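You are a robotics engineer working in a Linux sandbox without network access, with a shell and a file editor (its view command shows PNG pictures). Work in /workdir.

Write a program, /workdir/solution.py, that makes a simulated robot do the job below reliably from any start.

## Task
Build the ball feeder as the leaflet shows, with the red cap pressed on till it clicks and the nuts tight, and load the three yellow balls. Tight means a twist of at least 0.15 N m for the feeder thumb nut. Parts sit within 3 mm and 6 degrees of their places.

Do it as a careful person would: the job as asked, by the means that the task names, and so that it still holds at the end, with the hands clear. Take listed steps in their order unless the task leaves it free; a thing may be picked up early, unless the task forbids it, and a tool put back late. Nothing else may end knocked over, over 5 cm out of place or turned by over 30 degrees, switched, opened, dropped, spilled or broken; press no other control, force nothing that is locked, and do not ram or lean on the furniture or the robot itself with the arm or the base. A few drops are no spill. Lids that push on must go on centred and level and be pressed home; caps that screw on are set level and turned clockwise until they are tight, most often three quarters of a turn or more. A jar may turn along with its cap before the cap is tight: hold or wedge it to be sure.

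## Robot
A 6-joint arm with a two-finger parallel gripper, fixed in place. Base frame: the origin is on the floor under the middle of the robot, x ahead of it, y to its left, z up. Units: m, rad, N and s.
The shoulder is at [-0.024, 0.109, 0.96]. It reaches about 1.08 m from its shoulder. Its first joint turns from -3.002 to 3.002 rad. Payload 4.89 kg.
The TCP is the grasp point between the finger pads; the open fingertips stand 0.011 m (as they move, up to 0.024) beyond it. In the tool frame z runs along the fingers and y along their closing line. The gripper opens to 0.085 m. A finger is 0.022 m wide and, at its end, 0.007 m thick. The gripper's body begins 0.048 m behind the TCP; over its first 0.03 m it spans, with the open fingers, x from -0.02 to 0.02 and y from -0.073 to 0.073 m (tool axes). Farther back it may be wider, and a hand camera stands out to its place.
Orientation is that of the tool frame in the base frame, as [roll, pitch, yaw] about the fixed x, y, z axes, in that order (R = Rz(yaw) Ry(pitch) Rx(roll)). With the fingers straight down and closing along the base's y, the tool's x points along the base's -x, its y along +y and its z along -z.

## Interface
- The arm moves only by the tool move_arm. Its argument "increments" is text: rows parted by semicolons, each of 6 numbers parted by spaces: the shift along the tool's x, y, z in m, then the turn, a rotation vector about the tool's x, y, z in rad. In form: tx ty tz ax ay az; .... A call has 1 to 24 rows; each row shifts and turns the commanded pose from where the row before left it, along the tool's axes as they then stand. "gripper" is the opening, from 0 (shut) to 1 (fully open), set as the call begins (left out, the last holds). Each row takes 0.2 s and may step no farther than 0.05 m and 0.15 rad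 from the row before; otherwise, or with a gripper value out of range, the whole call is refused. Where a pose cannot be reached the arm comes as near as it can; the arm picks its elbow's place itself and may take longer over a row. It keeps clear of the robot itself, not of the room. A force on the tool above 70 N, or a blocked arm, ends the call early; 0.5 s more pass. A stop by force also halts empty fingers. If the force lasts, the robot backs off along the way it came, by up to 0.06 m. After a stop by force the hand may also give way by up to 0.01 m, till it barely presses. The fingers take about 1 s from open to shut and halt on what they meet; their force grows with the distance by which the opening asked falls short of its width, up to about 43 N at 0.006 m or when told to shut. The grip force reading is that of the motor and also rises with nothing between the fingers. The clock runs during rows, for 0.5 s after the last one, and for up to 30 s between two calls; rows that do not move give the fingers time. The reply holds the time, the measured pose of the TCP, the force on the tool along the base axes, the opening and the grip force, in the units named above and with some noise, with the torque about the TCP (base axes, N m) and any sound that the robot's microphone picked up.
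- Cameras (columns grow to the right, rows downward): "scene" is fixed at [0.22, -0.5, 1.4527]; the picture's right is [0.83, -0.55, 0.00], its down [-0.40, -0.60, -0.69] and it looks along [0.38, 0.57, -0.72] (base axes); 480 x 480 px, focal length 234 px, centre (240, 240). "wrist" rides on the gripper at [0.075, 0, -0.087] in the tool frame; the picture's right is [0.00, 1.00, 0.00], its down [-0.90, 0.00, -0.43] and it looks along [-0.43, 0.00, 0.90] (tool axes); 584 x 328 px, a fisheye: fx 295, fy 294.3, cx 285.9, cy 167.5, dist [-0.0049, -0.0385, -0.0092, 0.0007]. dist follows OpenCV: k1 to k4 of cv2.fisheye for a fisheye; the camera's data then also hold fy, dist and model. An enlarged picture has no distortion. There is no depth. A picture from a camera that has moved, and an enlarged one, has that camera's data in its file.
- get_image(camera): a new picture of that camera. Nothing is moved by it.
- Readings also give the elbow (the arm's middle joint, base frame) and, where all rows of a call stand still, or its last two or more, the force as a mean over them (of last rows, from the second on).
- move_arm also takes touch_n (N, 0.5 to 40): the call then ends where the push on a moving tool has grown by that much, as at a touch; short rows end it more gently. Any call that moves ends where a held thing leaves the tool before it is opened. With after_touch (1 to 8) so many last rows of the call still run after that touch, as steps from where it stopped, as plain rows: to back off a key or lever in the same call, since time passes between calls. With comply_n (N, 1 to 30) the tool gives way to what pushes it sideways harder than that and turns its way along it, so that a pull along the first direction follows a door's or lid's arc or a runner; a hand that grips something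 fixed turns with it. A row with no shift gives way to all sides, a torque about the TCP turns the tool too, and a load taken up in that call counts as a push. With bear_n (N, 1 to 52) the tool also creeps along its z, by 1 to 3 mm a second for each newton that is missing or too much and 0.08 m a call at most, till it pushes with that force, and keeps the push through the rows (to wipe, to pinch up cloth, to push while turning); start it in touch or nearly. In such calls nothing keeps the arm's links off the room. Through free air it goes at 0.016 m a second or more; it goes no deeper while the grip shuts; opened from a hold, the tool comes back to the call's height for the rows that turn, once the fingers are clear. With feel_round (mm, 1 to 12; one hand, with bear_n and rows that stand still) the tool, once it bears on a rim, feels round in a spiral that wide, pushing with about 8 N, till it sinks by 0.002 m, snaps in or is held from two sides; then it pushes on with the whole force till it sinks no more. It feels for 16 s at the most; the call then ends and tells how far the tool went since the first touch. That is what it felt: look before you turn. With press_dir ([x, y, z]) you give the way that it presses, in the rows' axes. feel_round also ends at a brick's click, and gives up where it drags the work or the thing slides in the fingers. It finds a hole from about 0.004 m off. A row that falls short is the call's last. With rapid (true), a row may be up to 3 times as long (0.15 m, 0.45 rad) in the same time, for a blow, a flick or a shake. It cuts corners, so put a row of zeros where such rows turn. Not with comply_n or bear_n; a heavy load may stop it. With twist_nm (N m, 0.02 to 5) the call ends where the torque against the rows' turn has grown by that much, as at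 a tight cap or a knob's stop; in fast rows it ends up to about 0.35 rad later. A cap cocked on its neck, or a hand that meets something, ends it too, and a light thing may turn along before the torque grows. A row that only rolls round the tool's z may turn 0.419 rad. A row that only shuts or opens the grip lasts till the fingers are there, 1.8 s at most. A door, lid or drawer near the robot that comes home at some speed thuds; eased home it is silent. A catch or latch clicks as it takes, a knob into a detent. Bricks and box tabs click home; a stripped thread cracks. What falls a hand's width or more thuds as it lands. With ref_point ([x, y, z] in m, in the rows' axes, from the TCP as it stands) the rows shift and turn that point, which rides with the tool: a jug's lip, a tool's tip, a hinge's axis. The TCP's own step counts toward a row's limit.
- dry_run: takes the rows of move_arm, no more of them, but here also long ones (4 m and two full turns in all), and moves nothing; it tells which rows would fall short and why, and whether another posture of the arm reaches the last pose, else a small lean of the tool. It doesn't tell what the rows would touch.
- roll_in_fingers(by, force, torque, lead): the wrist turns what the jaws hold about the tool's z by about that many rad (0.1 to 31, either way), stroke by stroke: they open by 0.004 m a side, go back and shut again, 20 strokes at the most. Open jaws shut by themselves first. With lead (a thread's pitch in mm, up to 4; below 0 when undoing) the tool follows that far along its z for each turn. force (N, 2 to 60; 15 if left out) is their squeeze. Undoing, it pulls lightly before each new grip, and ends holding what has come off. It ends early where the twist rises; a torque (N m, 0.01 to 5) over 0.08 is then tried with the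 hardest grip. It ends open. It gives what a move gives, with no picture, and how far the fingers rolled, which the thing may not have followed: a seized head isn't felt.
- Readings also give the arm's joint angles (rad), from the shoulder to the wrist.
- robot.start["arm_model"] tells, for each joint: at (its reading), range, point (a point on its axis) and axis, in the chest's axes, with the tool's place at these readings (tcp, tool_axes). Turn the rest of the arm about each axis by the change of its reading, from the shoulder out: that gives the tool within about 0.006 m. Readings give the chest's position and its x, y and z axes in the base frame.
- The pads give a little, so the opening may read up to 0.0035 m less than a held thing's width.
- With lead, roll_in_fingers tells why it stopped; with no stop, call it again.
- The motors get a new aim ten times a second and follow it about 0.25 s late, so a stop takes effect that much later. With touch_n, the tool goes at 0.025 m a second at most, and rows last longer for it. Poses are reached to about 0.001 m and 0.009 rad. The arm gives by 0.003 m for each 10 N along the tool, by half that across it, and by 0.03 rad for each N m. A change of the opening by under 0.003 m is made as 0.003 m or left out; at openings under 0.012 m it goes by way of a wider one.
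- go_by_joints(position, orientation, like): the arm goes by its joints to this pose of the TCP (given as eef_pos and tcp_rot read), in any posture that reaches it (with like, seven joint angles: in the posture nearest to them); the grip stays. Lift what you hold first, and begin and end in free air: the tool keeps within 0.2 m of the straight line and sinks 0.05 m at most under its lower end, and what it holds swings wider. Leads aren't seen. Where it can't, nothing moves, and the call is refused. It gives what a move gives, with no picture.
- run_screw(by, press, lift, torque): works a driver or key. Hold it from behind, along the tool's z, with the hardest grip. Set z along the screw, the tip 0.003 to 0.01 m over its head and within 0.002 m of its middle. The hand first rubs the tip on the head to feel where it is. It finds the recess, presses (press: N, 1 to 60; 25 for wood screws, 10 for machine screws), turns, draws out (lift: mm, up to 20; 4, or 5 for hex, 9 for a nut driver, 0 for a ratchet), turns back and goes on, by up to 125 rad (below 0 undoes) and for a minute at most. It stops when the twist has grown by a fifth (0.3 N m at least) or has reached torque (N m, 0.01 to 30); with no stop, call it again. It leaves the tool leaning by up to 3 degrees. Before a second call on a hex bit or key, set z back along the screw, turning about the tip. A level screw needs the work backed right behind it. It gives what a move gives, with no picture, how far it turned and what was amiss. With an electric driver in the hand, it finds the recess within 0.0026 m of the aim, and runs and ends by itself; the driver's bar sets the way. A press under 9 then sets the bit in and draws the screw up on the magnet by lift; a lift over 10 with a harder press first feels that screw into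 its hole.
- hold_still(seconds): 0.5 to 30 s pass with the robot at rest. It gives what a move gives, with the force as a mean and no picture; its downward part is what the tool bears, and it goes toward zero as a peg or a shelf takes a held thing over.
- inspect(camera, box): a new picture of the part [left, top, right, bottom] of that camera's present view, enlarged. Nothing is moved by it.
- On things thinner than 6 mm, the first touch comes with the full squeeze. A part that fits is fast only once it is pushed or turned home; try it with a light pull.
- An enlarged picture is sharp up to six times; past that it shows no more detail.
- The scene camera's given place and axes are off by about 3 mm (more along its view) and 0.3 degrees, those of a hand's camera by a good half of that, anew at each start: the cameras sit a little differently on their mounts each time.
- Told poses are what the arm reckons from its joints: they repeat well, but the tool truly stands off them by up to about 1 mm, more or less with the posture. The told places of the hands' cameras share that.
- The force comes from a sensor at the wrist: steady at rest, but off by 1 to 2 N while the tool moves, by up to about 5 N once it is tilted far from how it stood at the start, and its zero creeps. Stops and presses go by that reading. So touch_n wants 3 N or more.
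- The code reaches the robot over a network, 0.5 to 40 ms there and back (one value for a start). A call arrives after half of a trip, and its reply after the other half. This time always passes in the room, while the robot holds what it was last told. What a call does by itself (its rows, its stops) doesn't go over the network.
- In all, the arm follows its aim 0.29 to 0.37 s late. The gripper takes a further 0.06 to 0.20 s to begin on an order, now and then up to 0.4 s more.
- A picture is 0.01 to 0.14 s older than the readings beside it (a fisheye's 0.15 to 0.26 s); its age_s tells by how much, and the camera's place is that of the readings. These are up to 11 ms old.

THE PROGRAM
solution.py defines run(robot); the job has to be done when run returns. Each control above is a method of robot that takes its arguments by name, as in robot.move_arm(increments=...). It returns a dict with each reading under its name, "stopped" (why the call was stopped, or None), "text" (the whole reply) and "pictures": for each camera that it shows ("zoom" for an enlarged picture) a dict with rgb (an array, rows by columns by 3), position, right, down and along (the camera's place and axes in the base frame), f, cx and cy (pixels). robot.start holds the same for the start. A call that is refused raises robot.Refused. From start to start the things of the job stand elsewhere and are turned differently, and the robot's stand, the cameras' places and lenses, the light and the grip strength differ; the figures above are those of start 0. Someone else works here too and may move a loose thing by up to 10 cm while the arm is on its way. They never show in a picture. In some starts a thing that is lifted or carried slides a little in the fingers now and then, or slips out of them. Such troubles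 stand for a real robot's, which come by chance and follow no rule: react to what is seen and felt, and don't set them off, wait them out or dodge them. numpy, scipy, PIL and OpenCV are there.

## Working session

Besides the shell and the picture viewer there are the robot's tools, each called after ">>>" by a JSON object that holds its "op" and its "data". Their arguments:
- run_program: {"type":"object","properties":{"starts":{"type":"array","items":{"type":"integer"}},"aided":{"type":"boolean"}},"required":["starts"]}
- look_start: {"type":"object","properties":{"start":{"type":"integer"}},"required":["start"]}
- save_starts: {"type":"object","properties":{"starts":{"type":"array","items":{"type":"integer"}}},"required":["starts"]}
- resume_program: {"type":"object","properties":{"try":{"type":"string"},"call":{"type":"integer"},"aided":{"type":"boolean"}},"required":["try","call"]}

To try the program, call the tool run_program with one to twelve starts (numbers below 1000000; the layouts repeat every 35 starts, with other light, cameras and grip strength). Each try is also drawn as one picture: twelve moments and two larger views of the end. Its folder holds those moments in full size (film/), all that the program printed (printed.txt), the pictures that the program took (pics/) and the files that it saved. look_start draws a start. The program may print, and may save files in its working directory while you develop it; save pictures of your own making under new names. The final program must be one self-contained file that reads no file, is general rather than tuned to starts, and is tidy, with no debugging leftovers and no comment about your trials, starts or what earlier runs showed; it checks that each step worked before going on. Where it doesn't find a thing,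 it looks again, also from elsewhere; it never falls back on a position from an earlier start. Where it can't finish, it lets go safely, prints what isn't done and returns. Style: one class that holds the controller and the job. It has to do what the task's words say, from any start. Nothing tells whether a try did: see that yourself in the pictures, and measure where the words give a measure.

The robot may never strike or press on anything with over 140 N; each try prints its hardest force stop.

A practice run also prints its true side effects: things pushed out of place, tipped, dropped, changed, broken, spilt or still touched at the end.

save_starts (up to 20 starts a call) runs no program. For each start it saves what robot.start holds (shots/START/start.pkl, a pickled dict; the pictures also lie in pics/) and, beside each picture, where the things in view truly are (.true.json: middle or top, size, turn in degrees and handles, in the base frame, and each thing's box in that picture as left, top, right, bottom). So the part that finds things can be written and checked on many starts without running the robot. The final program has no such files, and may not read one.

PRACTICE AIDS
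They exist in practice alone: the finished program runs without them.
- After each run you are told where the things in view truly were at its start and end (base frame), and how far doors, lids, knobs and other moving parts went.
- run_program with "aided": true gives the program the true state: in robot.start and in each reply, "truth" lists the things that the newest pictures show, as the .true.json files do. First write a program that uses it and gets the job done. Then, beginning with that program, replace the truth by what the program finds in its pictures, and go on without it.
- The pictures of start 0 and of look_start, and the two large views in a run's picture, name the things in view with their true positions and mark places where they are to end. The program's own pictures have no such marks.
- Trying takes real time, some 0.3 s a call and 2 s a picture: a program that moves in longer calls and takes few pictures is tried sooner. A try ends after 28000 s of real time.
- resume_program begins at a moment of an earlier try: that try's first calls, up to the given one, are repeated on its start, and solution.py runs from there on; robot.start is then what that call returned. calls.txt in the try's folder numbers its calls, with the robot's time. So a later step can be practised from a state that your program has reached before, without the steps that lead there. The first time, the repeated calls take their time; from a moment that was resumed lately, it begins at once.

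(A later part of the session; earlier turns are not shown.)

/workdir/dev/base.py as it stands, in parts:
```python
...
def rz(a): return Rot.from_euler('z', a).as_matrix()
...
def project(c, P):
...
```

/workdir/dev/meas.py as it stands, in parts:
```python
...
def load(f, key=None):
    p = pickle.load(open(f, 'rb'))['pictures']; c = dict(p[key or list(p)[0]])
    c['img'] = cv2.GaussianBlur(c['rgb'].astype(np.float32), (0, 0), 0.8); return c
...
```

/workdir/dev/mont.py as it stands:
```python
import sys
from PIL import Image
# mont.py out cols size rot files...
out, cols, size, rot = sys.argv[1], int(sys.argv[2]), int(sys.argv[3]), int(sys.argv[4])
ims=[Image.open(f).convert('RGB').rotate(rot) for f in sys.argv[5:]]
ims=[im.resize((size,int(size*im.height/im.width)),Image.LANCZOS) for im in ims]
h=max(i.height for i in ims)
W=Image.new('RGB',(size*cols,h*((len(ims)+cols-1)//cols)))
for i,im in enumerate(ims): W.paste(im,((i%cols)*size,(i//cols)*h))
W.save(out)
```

>>> {"op": "run_program", "data": {"starts": [11,12,13,15,16,17,18,19], "aided": true}}

```text
start 11: the program ran to its end; ended at 36 s after 27 calls; force stops 0; side effects: none; picture: runs/011_start11/film.png
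truly, at the start (base frame, m): feeder base middle [0.622, 0.214, 0.809], turned -178.0 degrees; gear motor middle [0.741, 0.578, 0.801], turned -44.0 degrees; ball chute middle [0.561, -0.048, 0.764], turned -90.0 degrees; lower deck middle [0.573, 0.427, 0.757], turned -88.0 degrees; pocket disc middle [0.569, 0.603, 0.757], turned -68.0 degrees; top deck middle [0.753, 0.434, 0.756], turned -88.0 degrees; long spacer middle [0.736, 0.05, 0.779], turned -90.0 degrees; short spacer middle [0.704, 0.023, 0.769], turned 32.0 degrees; feeder ball middle [0.525, -0.189, 0.768], turned 52.0 degrees; long spacer middle [0.736, 0.0, 0.779], turned -90.0 degrees; short spacer middle [0.559, -0.137, 0.769], turned 8.0 degrees; feeder ball middle [0.634, -0.19, 0.768], turned -90.0 degrees; long spacer middle [0.736, -0.05, 0.779], turned -90.0 degrees; short spacer middle [0.524, 0.028, 0.769], turned 49.0 degrees; feeder ball middle [0.76, -0.185, 0.768], turned -54.0 degrees; feeder tube middle [0.8, 0.019, 0.784], turned 114.0 degrees
truly, at the end (base frame, m): feeder base middle [0.622, 0.214, 0.809], turned -178.0 degrees; gear motor middle [0.741, 0.578, 0.801], turned -44.0 degrees; ball chute middle [0.561, -0.048, 0.764], turned -90.0 degrees; lower deck middle [0.573, 0.427, 0.757], turned -88.0 degrees; pocket disc middle [0.569, 0.603, 0.757], turned -68.0 degrees; top deck middle [0.753, 0.434, 0.756], turned -88.0 degrees; long spacer middle [0.736, 0.05, 0.779], turned -90.0 degrees; short spacer middle [0.704, 0.023, 0.769], turned 32.0 degrees; feeder ball middle [0.525, -0.189, 0.768], turned 52.0 degrees; long spacer middle [0.736, 0.0, 0.779], turned -90.0 degrees; short spacer middle [0.559, -0.137, 0.769], turned 8.0 degrees; feeder ball middle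 [0.634, -0.19, 0.768], turned -90.0 degrees; long spacer middle [0.736, -0.05, 0.779], turned -90.0 degrees; short spacer middle [0.524, 0.028, 0.769], turned 49.0 degrees; feeder ball middle [0.76, -0.185, 0.768], turned -54.0 degrees; feeder tube middle [0.8, 0.019, 0.784], turned 114.0 degrees

start 12: the program ran to its end; ended at 40 s after 27 calls; force stops 0; side effects: none; picture: runs/011_start12/film.png
truly, at the start (base frame, m): feeder base middle [0.659, 0.097, 0.809], turned -13.0 degrees; gear motor middle [0.753, 0.45, 0.801], turned 94.0 degrees; ball chute middle [0.59, -0.208, 0.764], turned -133.0 degrees; lower deck middle [0.603, 0.308, 0.757], turned -90.0 degrees; pocket disc middle [0.633, 0.499, 0.757], turned 85.0 degrees; top deck middle [0.783, 0.307, 0.756], turned -90.0 degrees; long spacer middle [0.802, -0.074, 0.779], turned -96.0 degrees; short spacer middle [0.724, -0.3, 0.769], turned 139.0 degrees; feeder ball middle [0.571, -0.292, 0.768], turned 166.0 degrees; long spacer middle [0.797, -0.124, 0.779], turned -96.0 degrees; short spacer middle [0.739, -0.135, 0.769], turned 106.0 degrees; feeder ball middle [0.676, -0.303, 0.768], turned -96.0 degrees; long spacer middle [0.792, -0.174, 0.779], turned -96.0 degrees; short spacer middle [0.758, -0.178, 0.769], turned 50.0 degrees; feeder ball middle [0.784, -0.272, 0.768], turned 2.0 degrees; feeder tube middle [0.849, -0.207, 0.784], turned -111.0 degrees
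truly, at the end (base frame, m): feeder base middle [0.659, 0.097, 0.809], turned -13.0 degrees; gear motor middle [0.753, 0.45, 0.801], turned 94.0 degrees; ball chute middle [0.59, -0.208, 0.764], turned -133.0 degrees; lower deck middle [0.603, 0.308, 0.757], turned -90.0 degrees; pocket disc middle [0.633, 0.499, 0.757], turned 85.0 degrees; top deck middle [0.783, 0.307, 0.756], turned -90.0 degrees; long spacer middle [0.802, -0.074, 0.779], turned -96.0 degrees; short spacer middle [0.724, -0.3, 0.769], turned 139.0 degrees; feeder ball middle [0.571, -0.292, 0.768], turned 166.0 degrees; long spacer middle [0.797, -0.124, 0.779], turned -96.0 degrees; short spacer middle [0.739, -0.135, 0.769], turned 106.0 degrees; feeder ball middle [0.676, -0.303, 0.768], turned -96.0 degrees; long spacer middle [0.792, -0.174, 0.779], turned -96.0 degrees; short spacer middle [0.758, -0.178, 0.769], turned 50.0 degrees; feeder ball middle [0.784, -0.272, 0.768], turned 2.0 degrees; feeder tube middle [0.849, -0.207, 0.784], turned -111.0 degrees

start 13: the program ran to its end; ended at 35 s after 27 calls; force stops 0; side effects: none; picture: runs/011_start13/film.png
truly, at the start (base frame, m): feeder base middle [0.793, 0.152, 0.809], turned -91.0 degrees; gear motor middle [0.83, 0.541, 0.801], turned -92.0 degrees; ball chute middle [0.669, -0.106, 0.764], turned -88.0 degrees; lower deck middle [0.665, 0.354, 0.757], turned -90.0 degrees; pocket disc middle [0.697, 0.544, 0.757], turned -69.0 degrees; top deck middle [0.845, 0.353, 0.756], turned -90.0 degrees; long spacer middle [0.842, -0.004, 0.779], turned -89.0 degrees; short spacer middle [0.69, -0.029, 0.769], turned -172.0 degrees; feeder ball middle [0.634, -0.186, 0.768], turned -110.0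 degrees; long spacer middle [0.843, -0.054, 0.779], turned -89.0 degrees; short spacer middle [0.693, -0.203, 0.769], turned -112.0 degrees; feeder ball middle [0.746, -0.246, 0.768], turned -89.0 degrees; long spacer middle [0.844, -0.104, 0.779], turned -89.0 degrees; short spacer middle [0.788, -0.105, 0.769], turned -89.0 degrees; feeder ball middle [0.82, -0.244, 0.768], turned -89.0 degrees; feeder tube middle [0.843, -0.172, 0.788], turned -89.0 degrees
truly, at the end (base frame, m): feeder base middle [0.793, 0.152, 0.809], turned -91.0 degrees; gear motor middle [0.83, 0.541, 0.801], turned -92.0 degrees; ball chute middle [0.669, -0.106, 0.764], turned -88.0 degrees; lower deck middle [0.665, 0.354, 0.757], turned -90.0 degrees; pocket disc middle [0.697, 0.544, 0.757], turned -69.0 degrees; top deck middle [0.845, 0.353, 0.756], turned -90.0 degrees; long spacer middle [0.842, -0.004, 0.779], turned -89.0 degrees; short spacer middle [0.69, -0.029, 0.769], turned -172.0 degrees; feeder ball middle [0.634, -0.186, 0.768], turned -110.0 degrees; long spacer middle [0.843, -0.054, 0.779], turned -89.0 degrees; short spacer middle [0.693, -0.203, 0.769], turned -112.0 degrees; feeder ball middle [0.746, -0.246, 0.768], turned -89.0 degrees; long spacer middle [0.844, -0.104, 0.779], turned -89.0 degrees; short spacer middle [0.788, -0.105, 0.769], turned -89.0 degrees; feeder ball middle [0.82, -0.244, 0.768], turned -89.0 degrees; feeder tube middle [0.843, -0.172, 0.788], turned -89.0 degrees

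start 15: the program ran to its end; ended at 35 s after 27 calls; force stops 0; side effects: none; picture: runs/011_start15/film.png
truly, at the start (base frame, m): feeder base middle [0.738, 0.204, 0.809], turned -94.0 degrees; gear motor middle [0.799, 0.579, 0.801], turned 49.0 degrees; ball chute middle [0.569, -0.05, 0.764], turned -110.0 degrees; lower deck middle [0.609, 0.411, 0.757], turned -89.0 degrees; pocket disc middle [0.618, 0.604, 0.757], turned 125.0 degrees; top deck middle [0.789, 0.414, 0.756], turned -89.0 degrees; long spacer middle [0.786, 0.05, 0.779], turned -90.0 degrees; short spacer middle [0.67, -0.041, 0.769], turned -27.0 degrees; feeder ball middle [0.601, -0.134, 0.768], turned 11.0 degrees; long spacer middle [0.786, 0.0, 0.779], turned -90.0 degrees; short spacer middle [0.731, -0.024, 0.769], turned -99.0 degrees; feeder ball middle [0.63, -0.198, 0.768], turned -116.0 degrees; long spacer middle [0.786, -0.05, 0.779], turned -90.0 degrees; short spacer middle [0.637, -0.048, 0.769], turned 99.0 degrees; feeder ball middle [0.758, -0.19, 0.768], turned -90.0 degrees; feeder tube middle [0.783, -0.118, 0.788], turned -90.0 degrees
truly, at the end (base frame, m): feeder base middle [0.738, 0.204, 0.809], turned -94.0 degrees; gear motor middle [0.799, 0.579, 0.801], turned 49.0 degrees; ball chute middle [0.569, -0.05, 0.764], turned -110.0 degrees; lower deck middle [0.609, 0.411, 0.757], turned -89.0 degrees; pocket disc middle [0.618, 0.604, 0.757], turned 125.0 degrees; top deck middle [0.789, 0.414, 0.756], turned -89.0 degrees; long spacer middle [0.786, 0.05, 0.779], turned -90.0 degrees; short spacer middle [0.67, -0.041, 0.769], turned -27.0 degrees; feeder ball middle [0.601, -0.134, 0.768], turned 11.0 degrees; long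 spacer middle [0.786, 0.0, 0.779], turned -90.0 degrees; short spacer middle [0.731, -0.024, 0.769], turned -99.0 degrees; feeder ball middle [0.63, -0.198, 0.768], turned -116.0 degrees; long spacer middle [0.786, -0.05, 0.779], turned -90.0 degrees; short spacer middle [0.637, -0.048, 0.769], turned 99.0 degrees; feeder ball middle [0.758, -0.19, 0.768], turned -90.0 degrees; feeder tube middle [0.783, -0.118, 0.788], turned -90.0 degrees

start 16: the program ran to its end; ended at 37 s after 27 calls; force stops 0; side effects: none; picture: runs/011_start16/film.png
truly, at the start (base frame, m): feeder base middle [0.666, 0.238, 0.809], turned 1.0 degrees; gear motor middle [0.69, 0.594, 0.801], turned -86.0 degrees; ball chute middle [0.561, 0.002, 0.764], turned -90.0 degrees; lower deck middle [0.568, 0.46, 0.757], turned -90.0 degrees; pocket disc middle [0.537, 0.635, 0.757], turned 22.0 degrees; top deck middle [0.76, 0.432, 0.756], turned -177.0 degrees; long spacer middle [0.736, 0.1, 0.779], turned -90.0 degrees; short spacer middle [0.665, 0.024, 0.769], turned 66.0 degrees; feeder ball middle [0.581, -0.111, 0.768], turned 115.0 degrees; long spacer middle [0.736, 0.05, 0.779], turned -90.0 degrees; short spacer middle [0.648, 0.088, 0.769], turned 125.0 degrees; feeder ball middle [0.634, -0.14, 0.768], turned -90.0 degrees; long spacer middle [0.736, 0.0, 0.779], turned -90.0 degrees; short spacer middle [0.704, -0.014, 0.769], turned -142.0 degrees; feeder ball middle [0.708, -0.14, 0.768], turned -90.0 degrees; feeder tube middle [0.795, -0.065, 0.784], turned 42.0 degrees
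truly, at the end (base frame, m): feeder base middle [0.666, 0.238, 0.809], turned 1.0 degrees; gear motor middle [0.69, 0.594, 0.801], turned -86.0 degrees; ball chute middle [0.561, 0.002, 0.764], turned -90.0 degrees; lower deck middle [0.568, 0.46, 0.757], turned -90.0 degrees; pocket disc middle [0.537, 0.635, 0.757], turned 22.0 degrees; top deck middle [0.76, 0.432, 0.756], turned -177.0 degrees; long spacer middle [0.736, 0.1, 0.779], turned -90.0 degrees; short spacer middle [0.665, 0.024, 0.769], turned 66.0 degrees; feeder ball middle [0.581, -0.111, 0.768], turned 115.0 degrees; long spacer middle [0.736, 0.05, 0.779], turned -90.0 degrees; short spacer middle [0.648, 0.088, 0.769], turned 125.0 degrees; feeder ball middle [0.634, -0.14, 0.768], turned -90.0 degrees; long spacer middle [0.736, 0.0, 0.779], turned -90.0 degrees; short spacer middle [0.704, -0.014, 0.769], turned -142.0 degrees; feeder ball middle [0.708, -0.14, 0.768], turned -90.0 degrees; feeder tube middle [0.795, -0.065, 0.784], turned 42.0 degrees

start 17: the program ran to its end; ended at 37 s after 27 calls; force stops 0; side effects: none; picture: runs/011_start17/film.png
truly, at the start (base frame, m): feeder base middle [0.784, 0.154, 0.809], turned -84.0 degrees; gear motor middle [0.808, 0.547, 0.801], turned 152.0 degrees; ball chute middle [0.661, -0.098, 0.764], turned -90.0 degrees; lower deck middle [0.656, 0.357, 0.757], turned -179.0 degrees; pocket disc middle [0.68, 0.534, 0.757], turned 110.0 degrees; top deck middle [0.848, 0.36, 0.756], turned -90.0 degrees; long spacer middle [0.836, 0.0, 0.779], turned -90.0 degrees; feeder ball middle [0.632, -0.178, 0.768], turned -12.0 degrees; long spacer middle [0.836, -0.05, 0.779], turned -90.0 degrees; short spacer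 middle [0.78, -0.05, 0.769], turned -90.0 degrees; feeder ball middle [0.734, -0.24, 0.768], turned -90.0 degrees; long spacer middle [0.836, -0.1, 0.779], turned -90.0 degrees; short spacer middle [0.686, -0.206, 0.769], turned -26.0 degrees; feeder ball middle [0.872, -0.174, 0.768], turned 111.0 degrees; feeder tube middle [0.895, -0.059, 0.784], turned -160.0 degrees; loading collar middle [0.743, -0.172, 0.761], turned -90.0 degrees
truly, at the end (base frame, m): feeder base middle [0.784, 0.154, 0.809], turned -84.0 degrees; gear motor middle [0.808, 0.547, 0.801], turned 152.0 degrees; ball chute middle [0.661, -0.098, 0.764], turned -90.0 degrees; lower deck middle [0.656, 0.357, 0.757], turned -179.0 degrees; pocket disc middle [0.68, 0.534, 0.757], turned 110.0 degrees; top deck middle [0.848, 0.36, 0.756], turned -90.0 degrees; long spacer middle [0.836, 0.0, 0.779], turned -90.0 degrees; short spacer middle [0.625, -0.027, 0.769], turned -105.0 degrees; feeder ball middle [0.632, -0.178, 0.768], turned -12.0 degrees; long spacer middle [0.836, -0.05, 0.779], turned -90.0 degrees; short spacer middle [0.78, -0.05, 0.769], turned -90.0 degrees; feeder ball middle [0.734, -0.24, 0.768], turned -90.0 degrees; long spacer middle [0.836, -0.1, 0.779], turned -90.0 degrees; short spacer middle [0.686, -0.206, 0.769], turned -26.0 degrees; feeder ball middle [0.872, -0.174, 0.768], turned 111.0 degrees; feeder tube middle [0.895, -0.059, 0.784], turned -160.0 degrees

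start 18: the program ran to its end; ended at 39 s after 27 calls; force stops 0; side effects: none; picture: runs/011_start18/film.png
truly, at the start (base frame, m): feeder base middle [0.723, 0.155, 0.809], turned -92.0 degrees; gear motor middle [0.847, 0.506, 0.801], turned -147.0 degrees; ball chute middle [0.676, -0.108, 0.764], turned -89.0 degrees; lower deck middle [0.672, 0.362, 0.757], turned -91.0 degrees; pocket disc middle [0.632, 0.552, 0.757], turned 81.0 degrees; top deck middle [0.852, 0.358, 0.756], turned -91.0 degrees; long spacer middle [0.849, -0.005, 0.779], turned -89.0 degrees; short spacer middle [0.683, 0.0, 0.769], turned -107.0 degrees; feeder ball middle [0.685, -0.2, 0.768], turned 26.0 degrees; long spacer middle [0.85, -0.055, 0.779], turned -89.0 degrees; short spacer middle [0.767, -0.125, 0.769], turned -9.0 degrees; feeder ball middle [0.753, -0.248, 0.768], turned -89.0 degrees; long spacer middle [0.851, -0.105, 0.779], turned -89.0 degrees; short spacer middle [0.795, -0.107, 0.769], turned -89.0 degrees; feeder ball middle [0.827, -0.246, 0.768], turned -89.0 degrees; feeder tube middle [0.85, -0.173, 0.788], turned -89.0 degrees
truly, at the end (base frame, m): feeder base middle [0.723, 0.155, 0.809], turned -92.0 degrees; gear motor middle [0.847, 0.506, 0.801], turned -147.0 degrees; ball chute middle [0.676, -0.108, 0.764], turned -89.0 degrees; lower deck middle [0.672, 0.362, 0.757], turned -91.0 degrees; pocket disc middle [0.632, 0.552, 0.757], turned 81.0 degrees; top deck middle [0.852, 0.358, 0.756], turned -91.0 degrees; long spacer middle [0.849, -0.005, 0.779], turned -89.0 degrees; short spacer middle [0.683, 0.0, 0.769], turned -107.0 degrees; feeder ball middle [0.685, -0.2, 0.768], turned 26.0 degrees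; long spacer middle [0.85, -0.055, 0.779], turned -89.0 degrees; short spacer middle [0.767, -0.125, 0.769], turned -9.0 degrees; feeder ball middle [0.753, -0.248, 0.768], turned -89.0 degrees; long spacer middle [0.851, -0.105, 0.779], turned -89.0 degrees; short spacer middle [0.795, -0.107, 0.769], turned -89.0 degrees; feeder ball middle [0.827, -0.246, 0.768], turned -89.0 degrees; feeder tube middle [0.85, -0.173, 0.788], turned -89.0 degrees

start 19: the program ran to its end; ended at 39 s after 27 calls; force stops 0; side effects: none; picture: runs/011_start19/film.png
truly, at the start (base frame, m): feeder base middle [0.604, 0.153, 0.809], turned 173.0 degrees; gear motor middle [0.649, 0.519, 0.801], turned 18.0 degrees; ball chute middle [0.516, -0.097, 0.764], turned -91.0 degrees; lower deck middle [0.519, 0.377, 0.757], turned -91.0 degrees; pocket disc middle [0.525, 0.553, 0.757], turned -71.0 degrees; top deck middle [0.699, 0.373, 0.756], turned -91.0 degrees; long spacer middle [0.693, -0.003, 0.779], turned -91.0 degrees; short spacer middle [0.545, 0.025, 0.769], turned 106.0 degrees; feeder ball middle [0.512, -0.239, 0.768], turned -91.0 degrees; long spacer middle [0.692, -0.053, 0.779], turned -91.0 degrees; short spacer middle [0.609, 0.019, 0.769], turned 107.0 degrees; feeder ball middle [0.586, -0.24, 0.768], turned -91.0 degrees; long spacer middle [0.691, -0.103, 0.779], turned -91.0 degrees; short spacer middle [0.624, -0.109, 0.769], turned 67.0 degrees; feeder ball middle [0.707, -0.247, 0.768], turned -28.0 degrees; feeder tube middle [0.686, -0.171, 0.788], turned -91.0 degrees
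truly, at the end (base frame, m): feeder base middle [0.604, 0.153, 0.809], turned 173.0 degrees; gear motor middle [0.649, 0.519, 0.801], turned 18.0 degrees; ball chute middle [0.516, -0.097, 0.764], turned -91.0 degrees; lower deck middle [0.519, 0.377, 0.757], turned -91.0 degrees; pocket disc middle [0.525, 0.553, 0.757], turned -71.0 degrees; top deck middle [0.699, 0.373, 0.756], turned -91.0 degrees; long spacer middle [0.693, -0.003, 0.779], turned -91.0 degrees; short spacer middle [0.545, 0.025, 0.769], turned 106.0 degrees; feeder ball middle [0.512, -0.239, 0.768], turned -91.0 degrees; long spacer middle [0.692, -0.053, 0.779], turned -91.0 degrees; short spacer middle [0.609, 0.019, 0.769], turned 107.0 degrees; feeder ball middle [0.586, -0.24, 0.768], turned -91.0 degrees; long spacer middle [0.691, -0.103, 0.779], turned -91.0 degrees; short spacer middle [0.624, -0.109, 0.769], turned 67.0 degrees; feeder ball middle [0.707, -0.247, 0.768], turned -28.0 degrees; feeder tube middle [0.686, -0.171, 0.788], turned -91.0 degrees
```

```bash
cd /workdir; python3 dev/mont.py /tmp/a.png 4 480 0 $(for d in runs/010* runs/011*; do ls $d/pics/*zoom.png | sed -n '2p'; done); ls -d runs/010* runs/011* | tr '\n' ' '
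```

```text
runs/010_start0 runs/010_start10 runs/010_start2 runs/010_start3 runs/010_start4 runs/010_start5 runs/010_start6 runs/010_start8 runs/011_start11 runs/011_start12 runs/011_start13 runs/011_start15 runs/011_start16 runs/011_start17 runs/011_start18 runs/011_start19 
```

View /tmp/a.png

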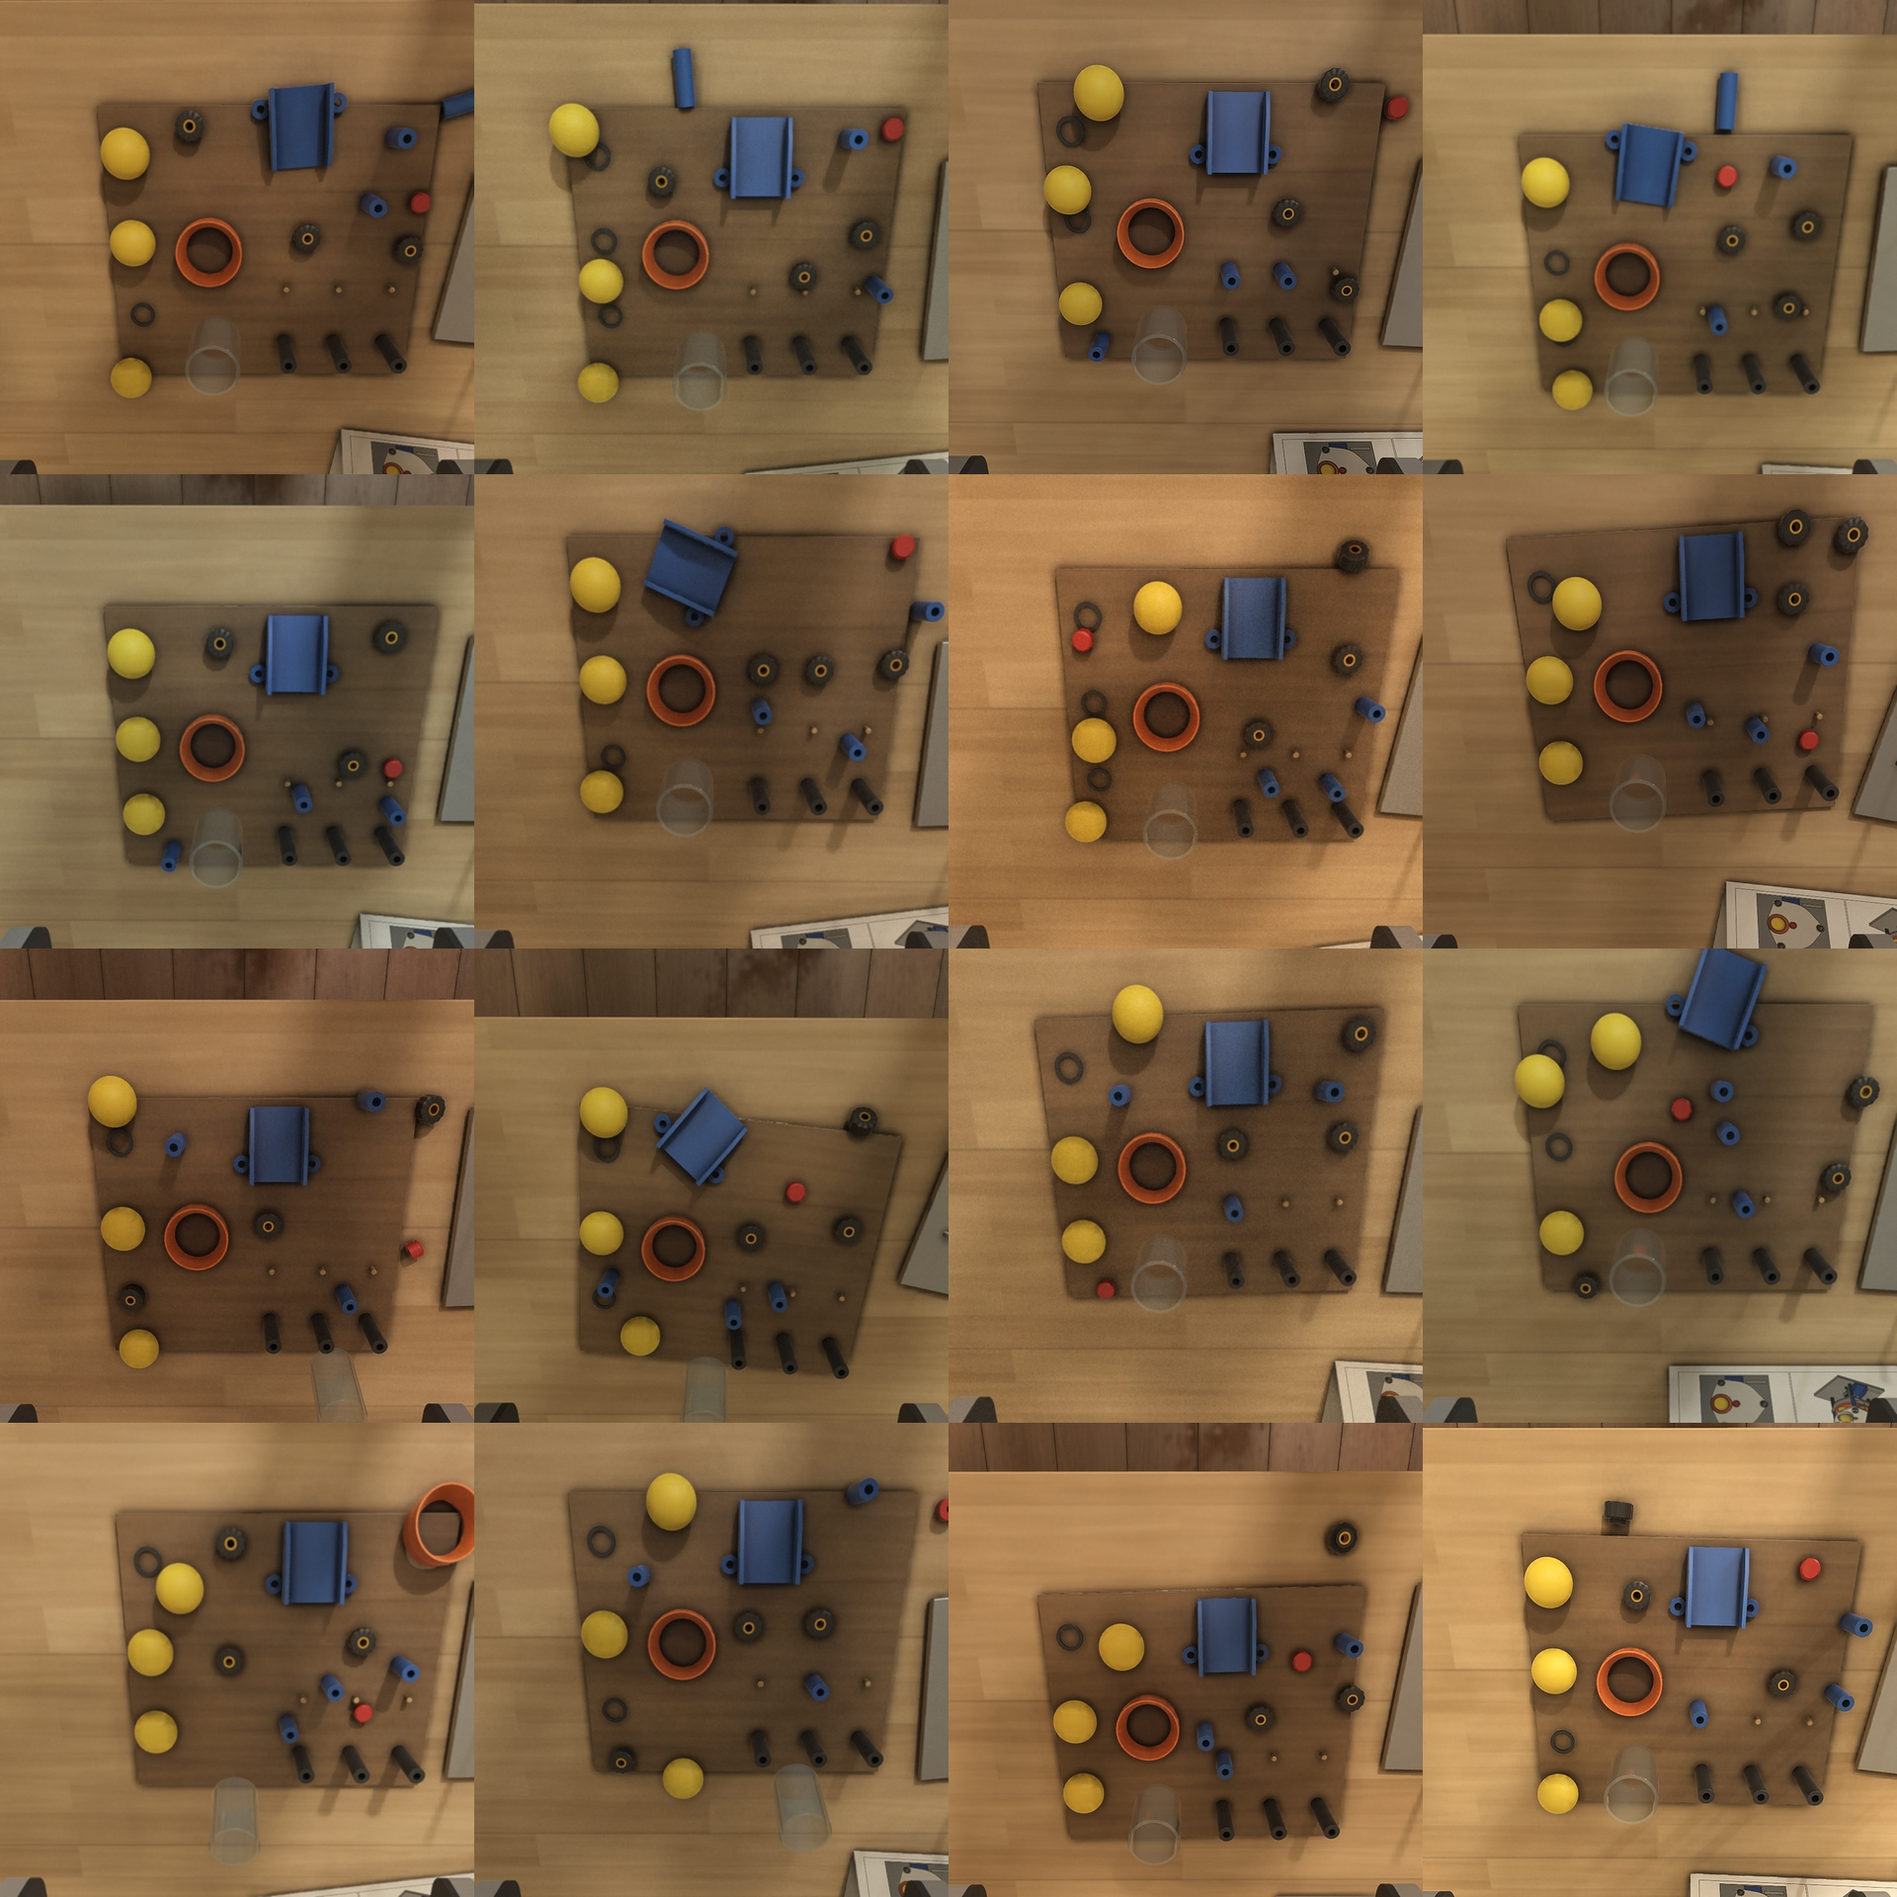

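```bash
cd /workdir
cat > dev/data.py <<'E'
import glob, json, pickle, numpy as np
def rundir(s): return [d for p in ('009','010','011') for d in glob.glob(f'/workdir/runs/{p}_start{s}')][0]
def pic(s, name): return pickle.load(open(f'{rundir(s)}/{name}.pkl', 'rb'))['pictures']['zoom']
def truth(s):
    T = {}
    L = [t for c in ('scene', 'wrist') for t in json.load(open(f'/workdir/shots/{s}/pics/000_{c}.true.json'))['things']]
    for f in glob.glob(rundir(s) + '/*.pkl'): L += pickle.load(open(f, 'rb')).get('truth', [])
    for t in L:
        if not any(n == t['name'] and np.linalg.norm(np.array(c) - t['centre']) < .01 for n, c in T): T[(t['name'], tuple(t['centre']))] = t
    return list(T.values())
E
cat > /tmp/c.py <<'E'
exec(open('/workdir/dev/meas.py').read()); exec(open('/workdir/dev/data.py').read())
np.set_printoptions(precision=2,suppress=True,linewidth=200)
def feat(rgb):
    L=np.log(cv2.GaussianBlur(rgb.astype(np.float32),(0,0),1.2)+6); return np.dstack([L[...,0]-L[...,1],L[...,1]-L[...,2],L.mean(2)])
pts={'ball chute':[(0,0,-.006)],'lower deck':[(0,.04,-.004)],'top deck':[(-.035,0,-.003)],'pocket disc':[(.03,.03,-.001)],'feeder ball':[(0,0,0)],'long spacer':[(0,0,0)],'short spacer':[(0,0,0)],'feeder tube':[(0,0,0)],'feeder thumb nut':[(.008,0,.008)],'feeder base':[(.06,.0,-.057)],'gear motor':[(.009,0,.004)],'loading collar':[(.025,0,.005)]}
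S={}
for s in range(20):
    T=truth(s); B=[t for t in T if t['name']=='feeder base'][0]['centre']; out=[]
    for n in('wide','s0','s1','c1'):
        c=pic(s,n); F=feat(c['rgb']); u,v=project(c,[B[0]-.115,B[1],.74]).astype(int)
        f=F.reshape(-1,3); w=np.median(f,0); m=np.linalg.norm(f[:,:2]-w[:2],axis=1)<.1; w=np.r_[np.median(f[m,:2],0),np.percentile(f[m,2],85)]
        out.append(w)
        if n=='c1': continue
        for t in T:
            for q in pts.get(t['name'],[]):
                u,v=project(c,t['centre']+rz(np.radians(t['yaw']))@q).astype(int)
                if 10<u<574 and 10<v<480: S.setdefault(t['name'],[]).append(F[v,u]-w)
        if n=='s0':
            for nm,q in(('board',(-.03,-.25,.748)),('table',(0,-.47,.74))):
                u,v=project(c,[B[0]+q[0],B[1]+q[1],q[2]]).astype(int)
                if 0<=u<584: S.setdefault(nm,[]).append(F[v,u]-w)
            m=(F[...,0]-w[0]>.6)&(F[...,1]-w[1]<0)
            if m.sum()>50: S.setdefault('cap',[]).append(np.median(F[m],0)-w)
    print(s,len(T),*out)
for k,v in S.items(): print('%-17s'%k,len(v),*np.percentile(v,[5,50,95],axis=0).T)
E
python3 /tmp/c.py
```

```text
0 16 [0.28 0.41 4.8 ] [0.28 0.42 4.78] [0.29 0.41 4.82] [0.26 0.39 4.86]
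1 16 [0.28 0.4  4.86] [0.29 0.41 4.82] [0.28 0.4  4.91] [0.26 0.4  4.99]
2 16 [0.25 0.35 4.93] [0.25 0.37 4.78] [0.25 0.36 4.81] [0.23 0.36 4.86]
3 16 [0.21 0.38 4.87] [0.2  0.39 4.91] [0.2  0.38 4.96] [0.2  0.39 4.94]
4 17 [0.15 0.3  5.01] [0.16 0.31 4.87] [0.15 0.3  4.94] [0.13 0.3  4.96]
5 16 [0.24 0.37 4.86] [0.26 0.39 4.78] [0.25 0.38 4.86] [0.09 0.15 4.97]
6 17 [0.33 0.43 4.92] [0.32 0.46 4.92] [0.32 0.45 4.94] [0.3  0.44 4.99]
7 19 [0.2  0.36 4.94] [0.2  0.38 4.93] [0.2  0.37 4.95] [0.17 0.35 4.99]
8 17 [0.27 0.38 4.81] [0.28 0.39 4.75] [0.29 0.39 4.8 ] [0.25 0.38 4.78]
9 16 [0.28 0.41 4.88] [0.27 0.43 4.86] [0.28 0.42 4.92] [0.24 0.41 4.91]
10 16 [0.19 0.37 4.78] [0.19 0.38 4.88] [0.19 0.37 4.75] [0.19 0.37 4.84]
11 16 [0.3  0.39 4.85] [0.32 0.41 4.76] [0.31 0.39 4.84] [0.29 0.4  4.8 ]
12 16 [0.24 0.4  4.77] [0.24 0.41 4.73] [0.25 0.4  4.88] [0.23 0.41 4.81]
13 16 [0.28 0.39 4.88] [0.27 0.41 4.88] [0.28 0.41 4.88] [0.24 0.39 4.88]
14 17 [0.24 0.43 4.78] [0.26 0.45 4.75] [0.25 0.43 4.85] [0.22 0.43 4.92]
15 16 [0.19 0.34 4.94] [0.2  0.36 4.83] [0.2  0.36 4.81] [0.04 0.14 4.74]
16 16 [0.23 0.36 5.06] [0.24 0.38 4.96] [0.24 0.37 4.98] [0.21 0.35 4.98]
17 17 [0.25 0.37 4.71] [0.24 0.38 4.78] [0.25 0.38 4.74] [0.23 0.38 4.81]
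18 16 [0.32 0.41 4.94] [0.3  0.44 4.9 ] [0.31 0.43 4.91] [0.29 0.43 4.99]
19 16 [0.25 0.42 5.  ] [0.26 0.43 5.06] [0.26 0.42 5.11] [0.25 0.41 5.12]
feeder base       20 [-0.16 -0.15 -0.14] [-0.24 -0.2  -0.19] [-0.19 -0.16 -0.05]
lower deck        35 [-0.19 -0.18 -0.17] [-0.28 -0.27 -0.26] [-0.05 -0.01  0.02]
top deck          34 [-0.2  -0.18 -0.17] [-0.24 -0.23 -0.22] [0.26 0.31 0.36]
long spacer       103 [-0.15 -0.11 -0.07] [-0.29 -0.24 -0.2 ] [-1.46 -1.27 -1.15]
short spacer      104 [-0.61 -0.51 -0.43] [-0.81 -0.74 -0.69] [-0.98 -0.69 -0.4 ]
ball chute        33 [-0.56 -0.49 -0.43] [-0.78 -0.73 -0.69] [-0.73 -0.6  -0.26]
feeder ball       59 [-0.08 -0.05 -0.03] [0.56 0.66 0.7 ] [-0.17 -0.07  0.07]
feeder tube       22 [-0.17  0.02  0.05] [-0.21 -0.01  0.03] [-0.71 -0.58 -0.13]
board             20 [-0.46  0.03  0.05] [-0.71 -0.01  0.01] [-0.79 -0.62 -0.41]
table             20 [-0.04 -0.01  0.01] [-0.01  0.02  0.04] [-0.22 -0.1   0.01]
cap               20 [0.73 0.76 0.81] [-0.19 -0.17 -0.15] [-0.67 -0.55 -0.41]
gear motor        18 [-0.17 -0.15 -0.12] [-0.23 -0.21 -0.18] [-0.34 -0.07  0.02]
pocket disc       20 [0.36 0.4  0.42] [0.27 0.29 0.32] [-0.27 -0.22 -0.19]
loading collar    7 [0.52 0.55 0.56] [0.25 0.28 0.35] [-0.85 -0.76 -0.72]
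feeder thumb nut  4 [-0.13 -0.09 -0.01] [-0.24 -0.13  0.01] [-1.07 -1.01 -0.82]
```

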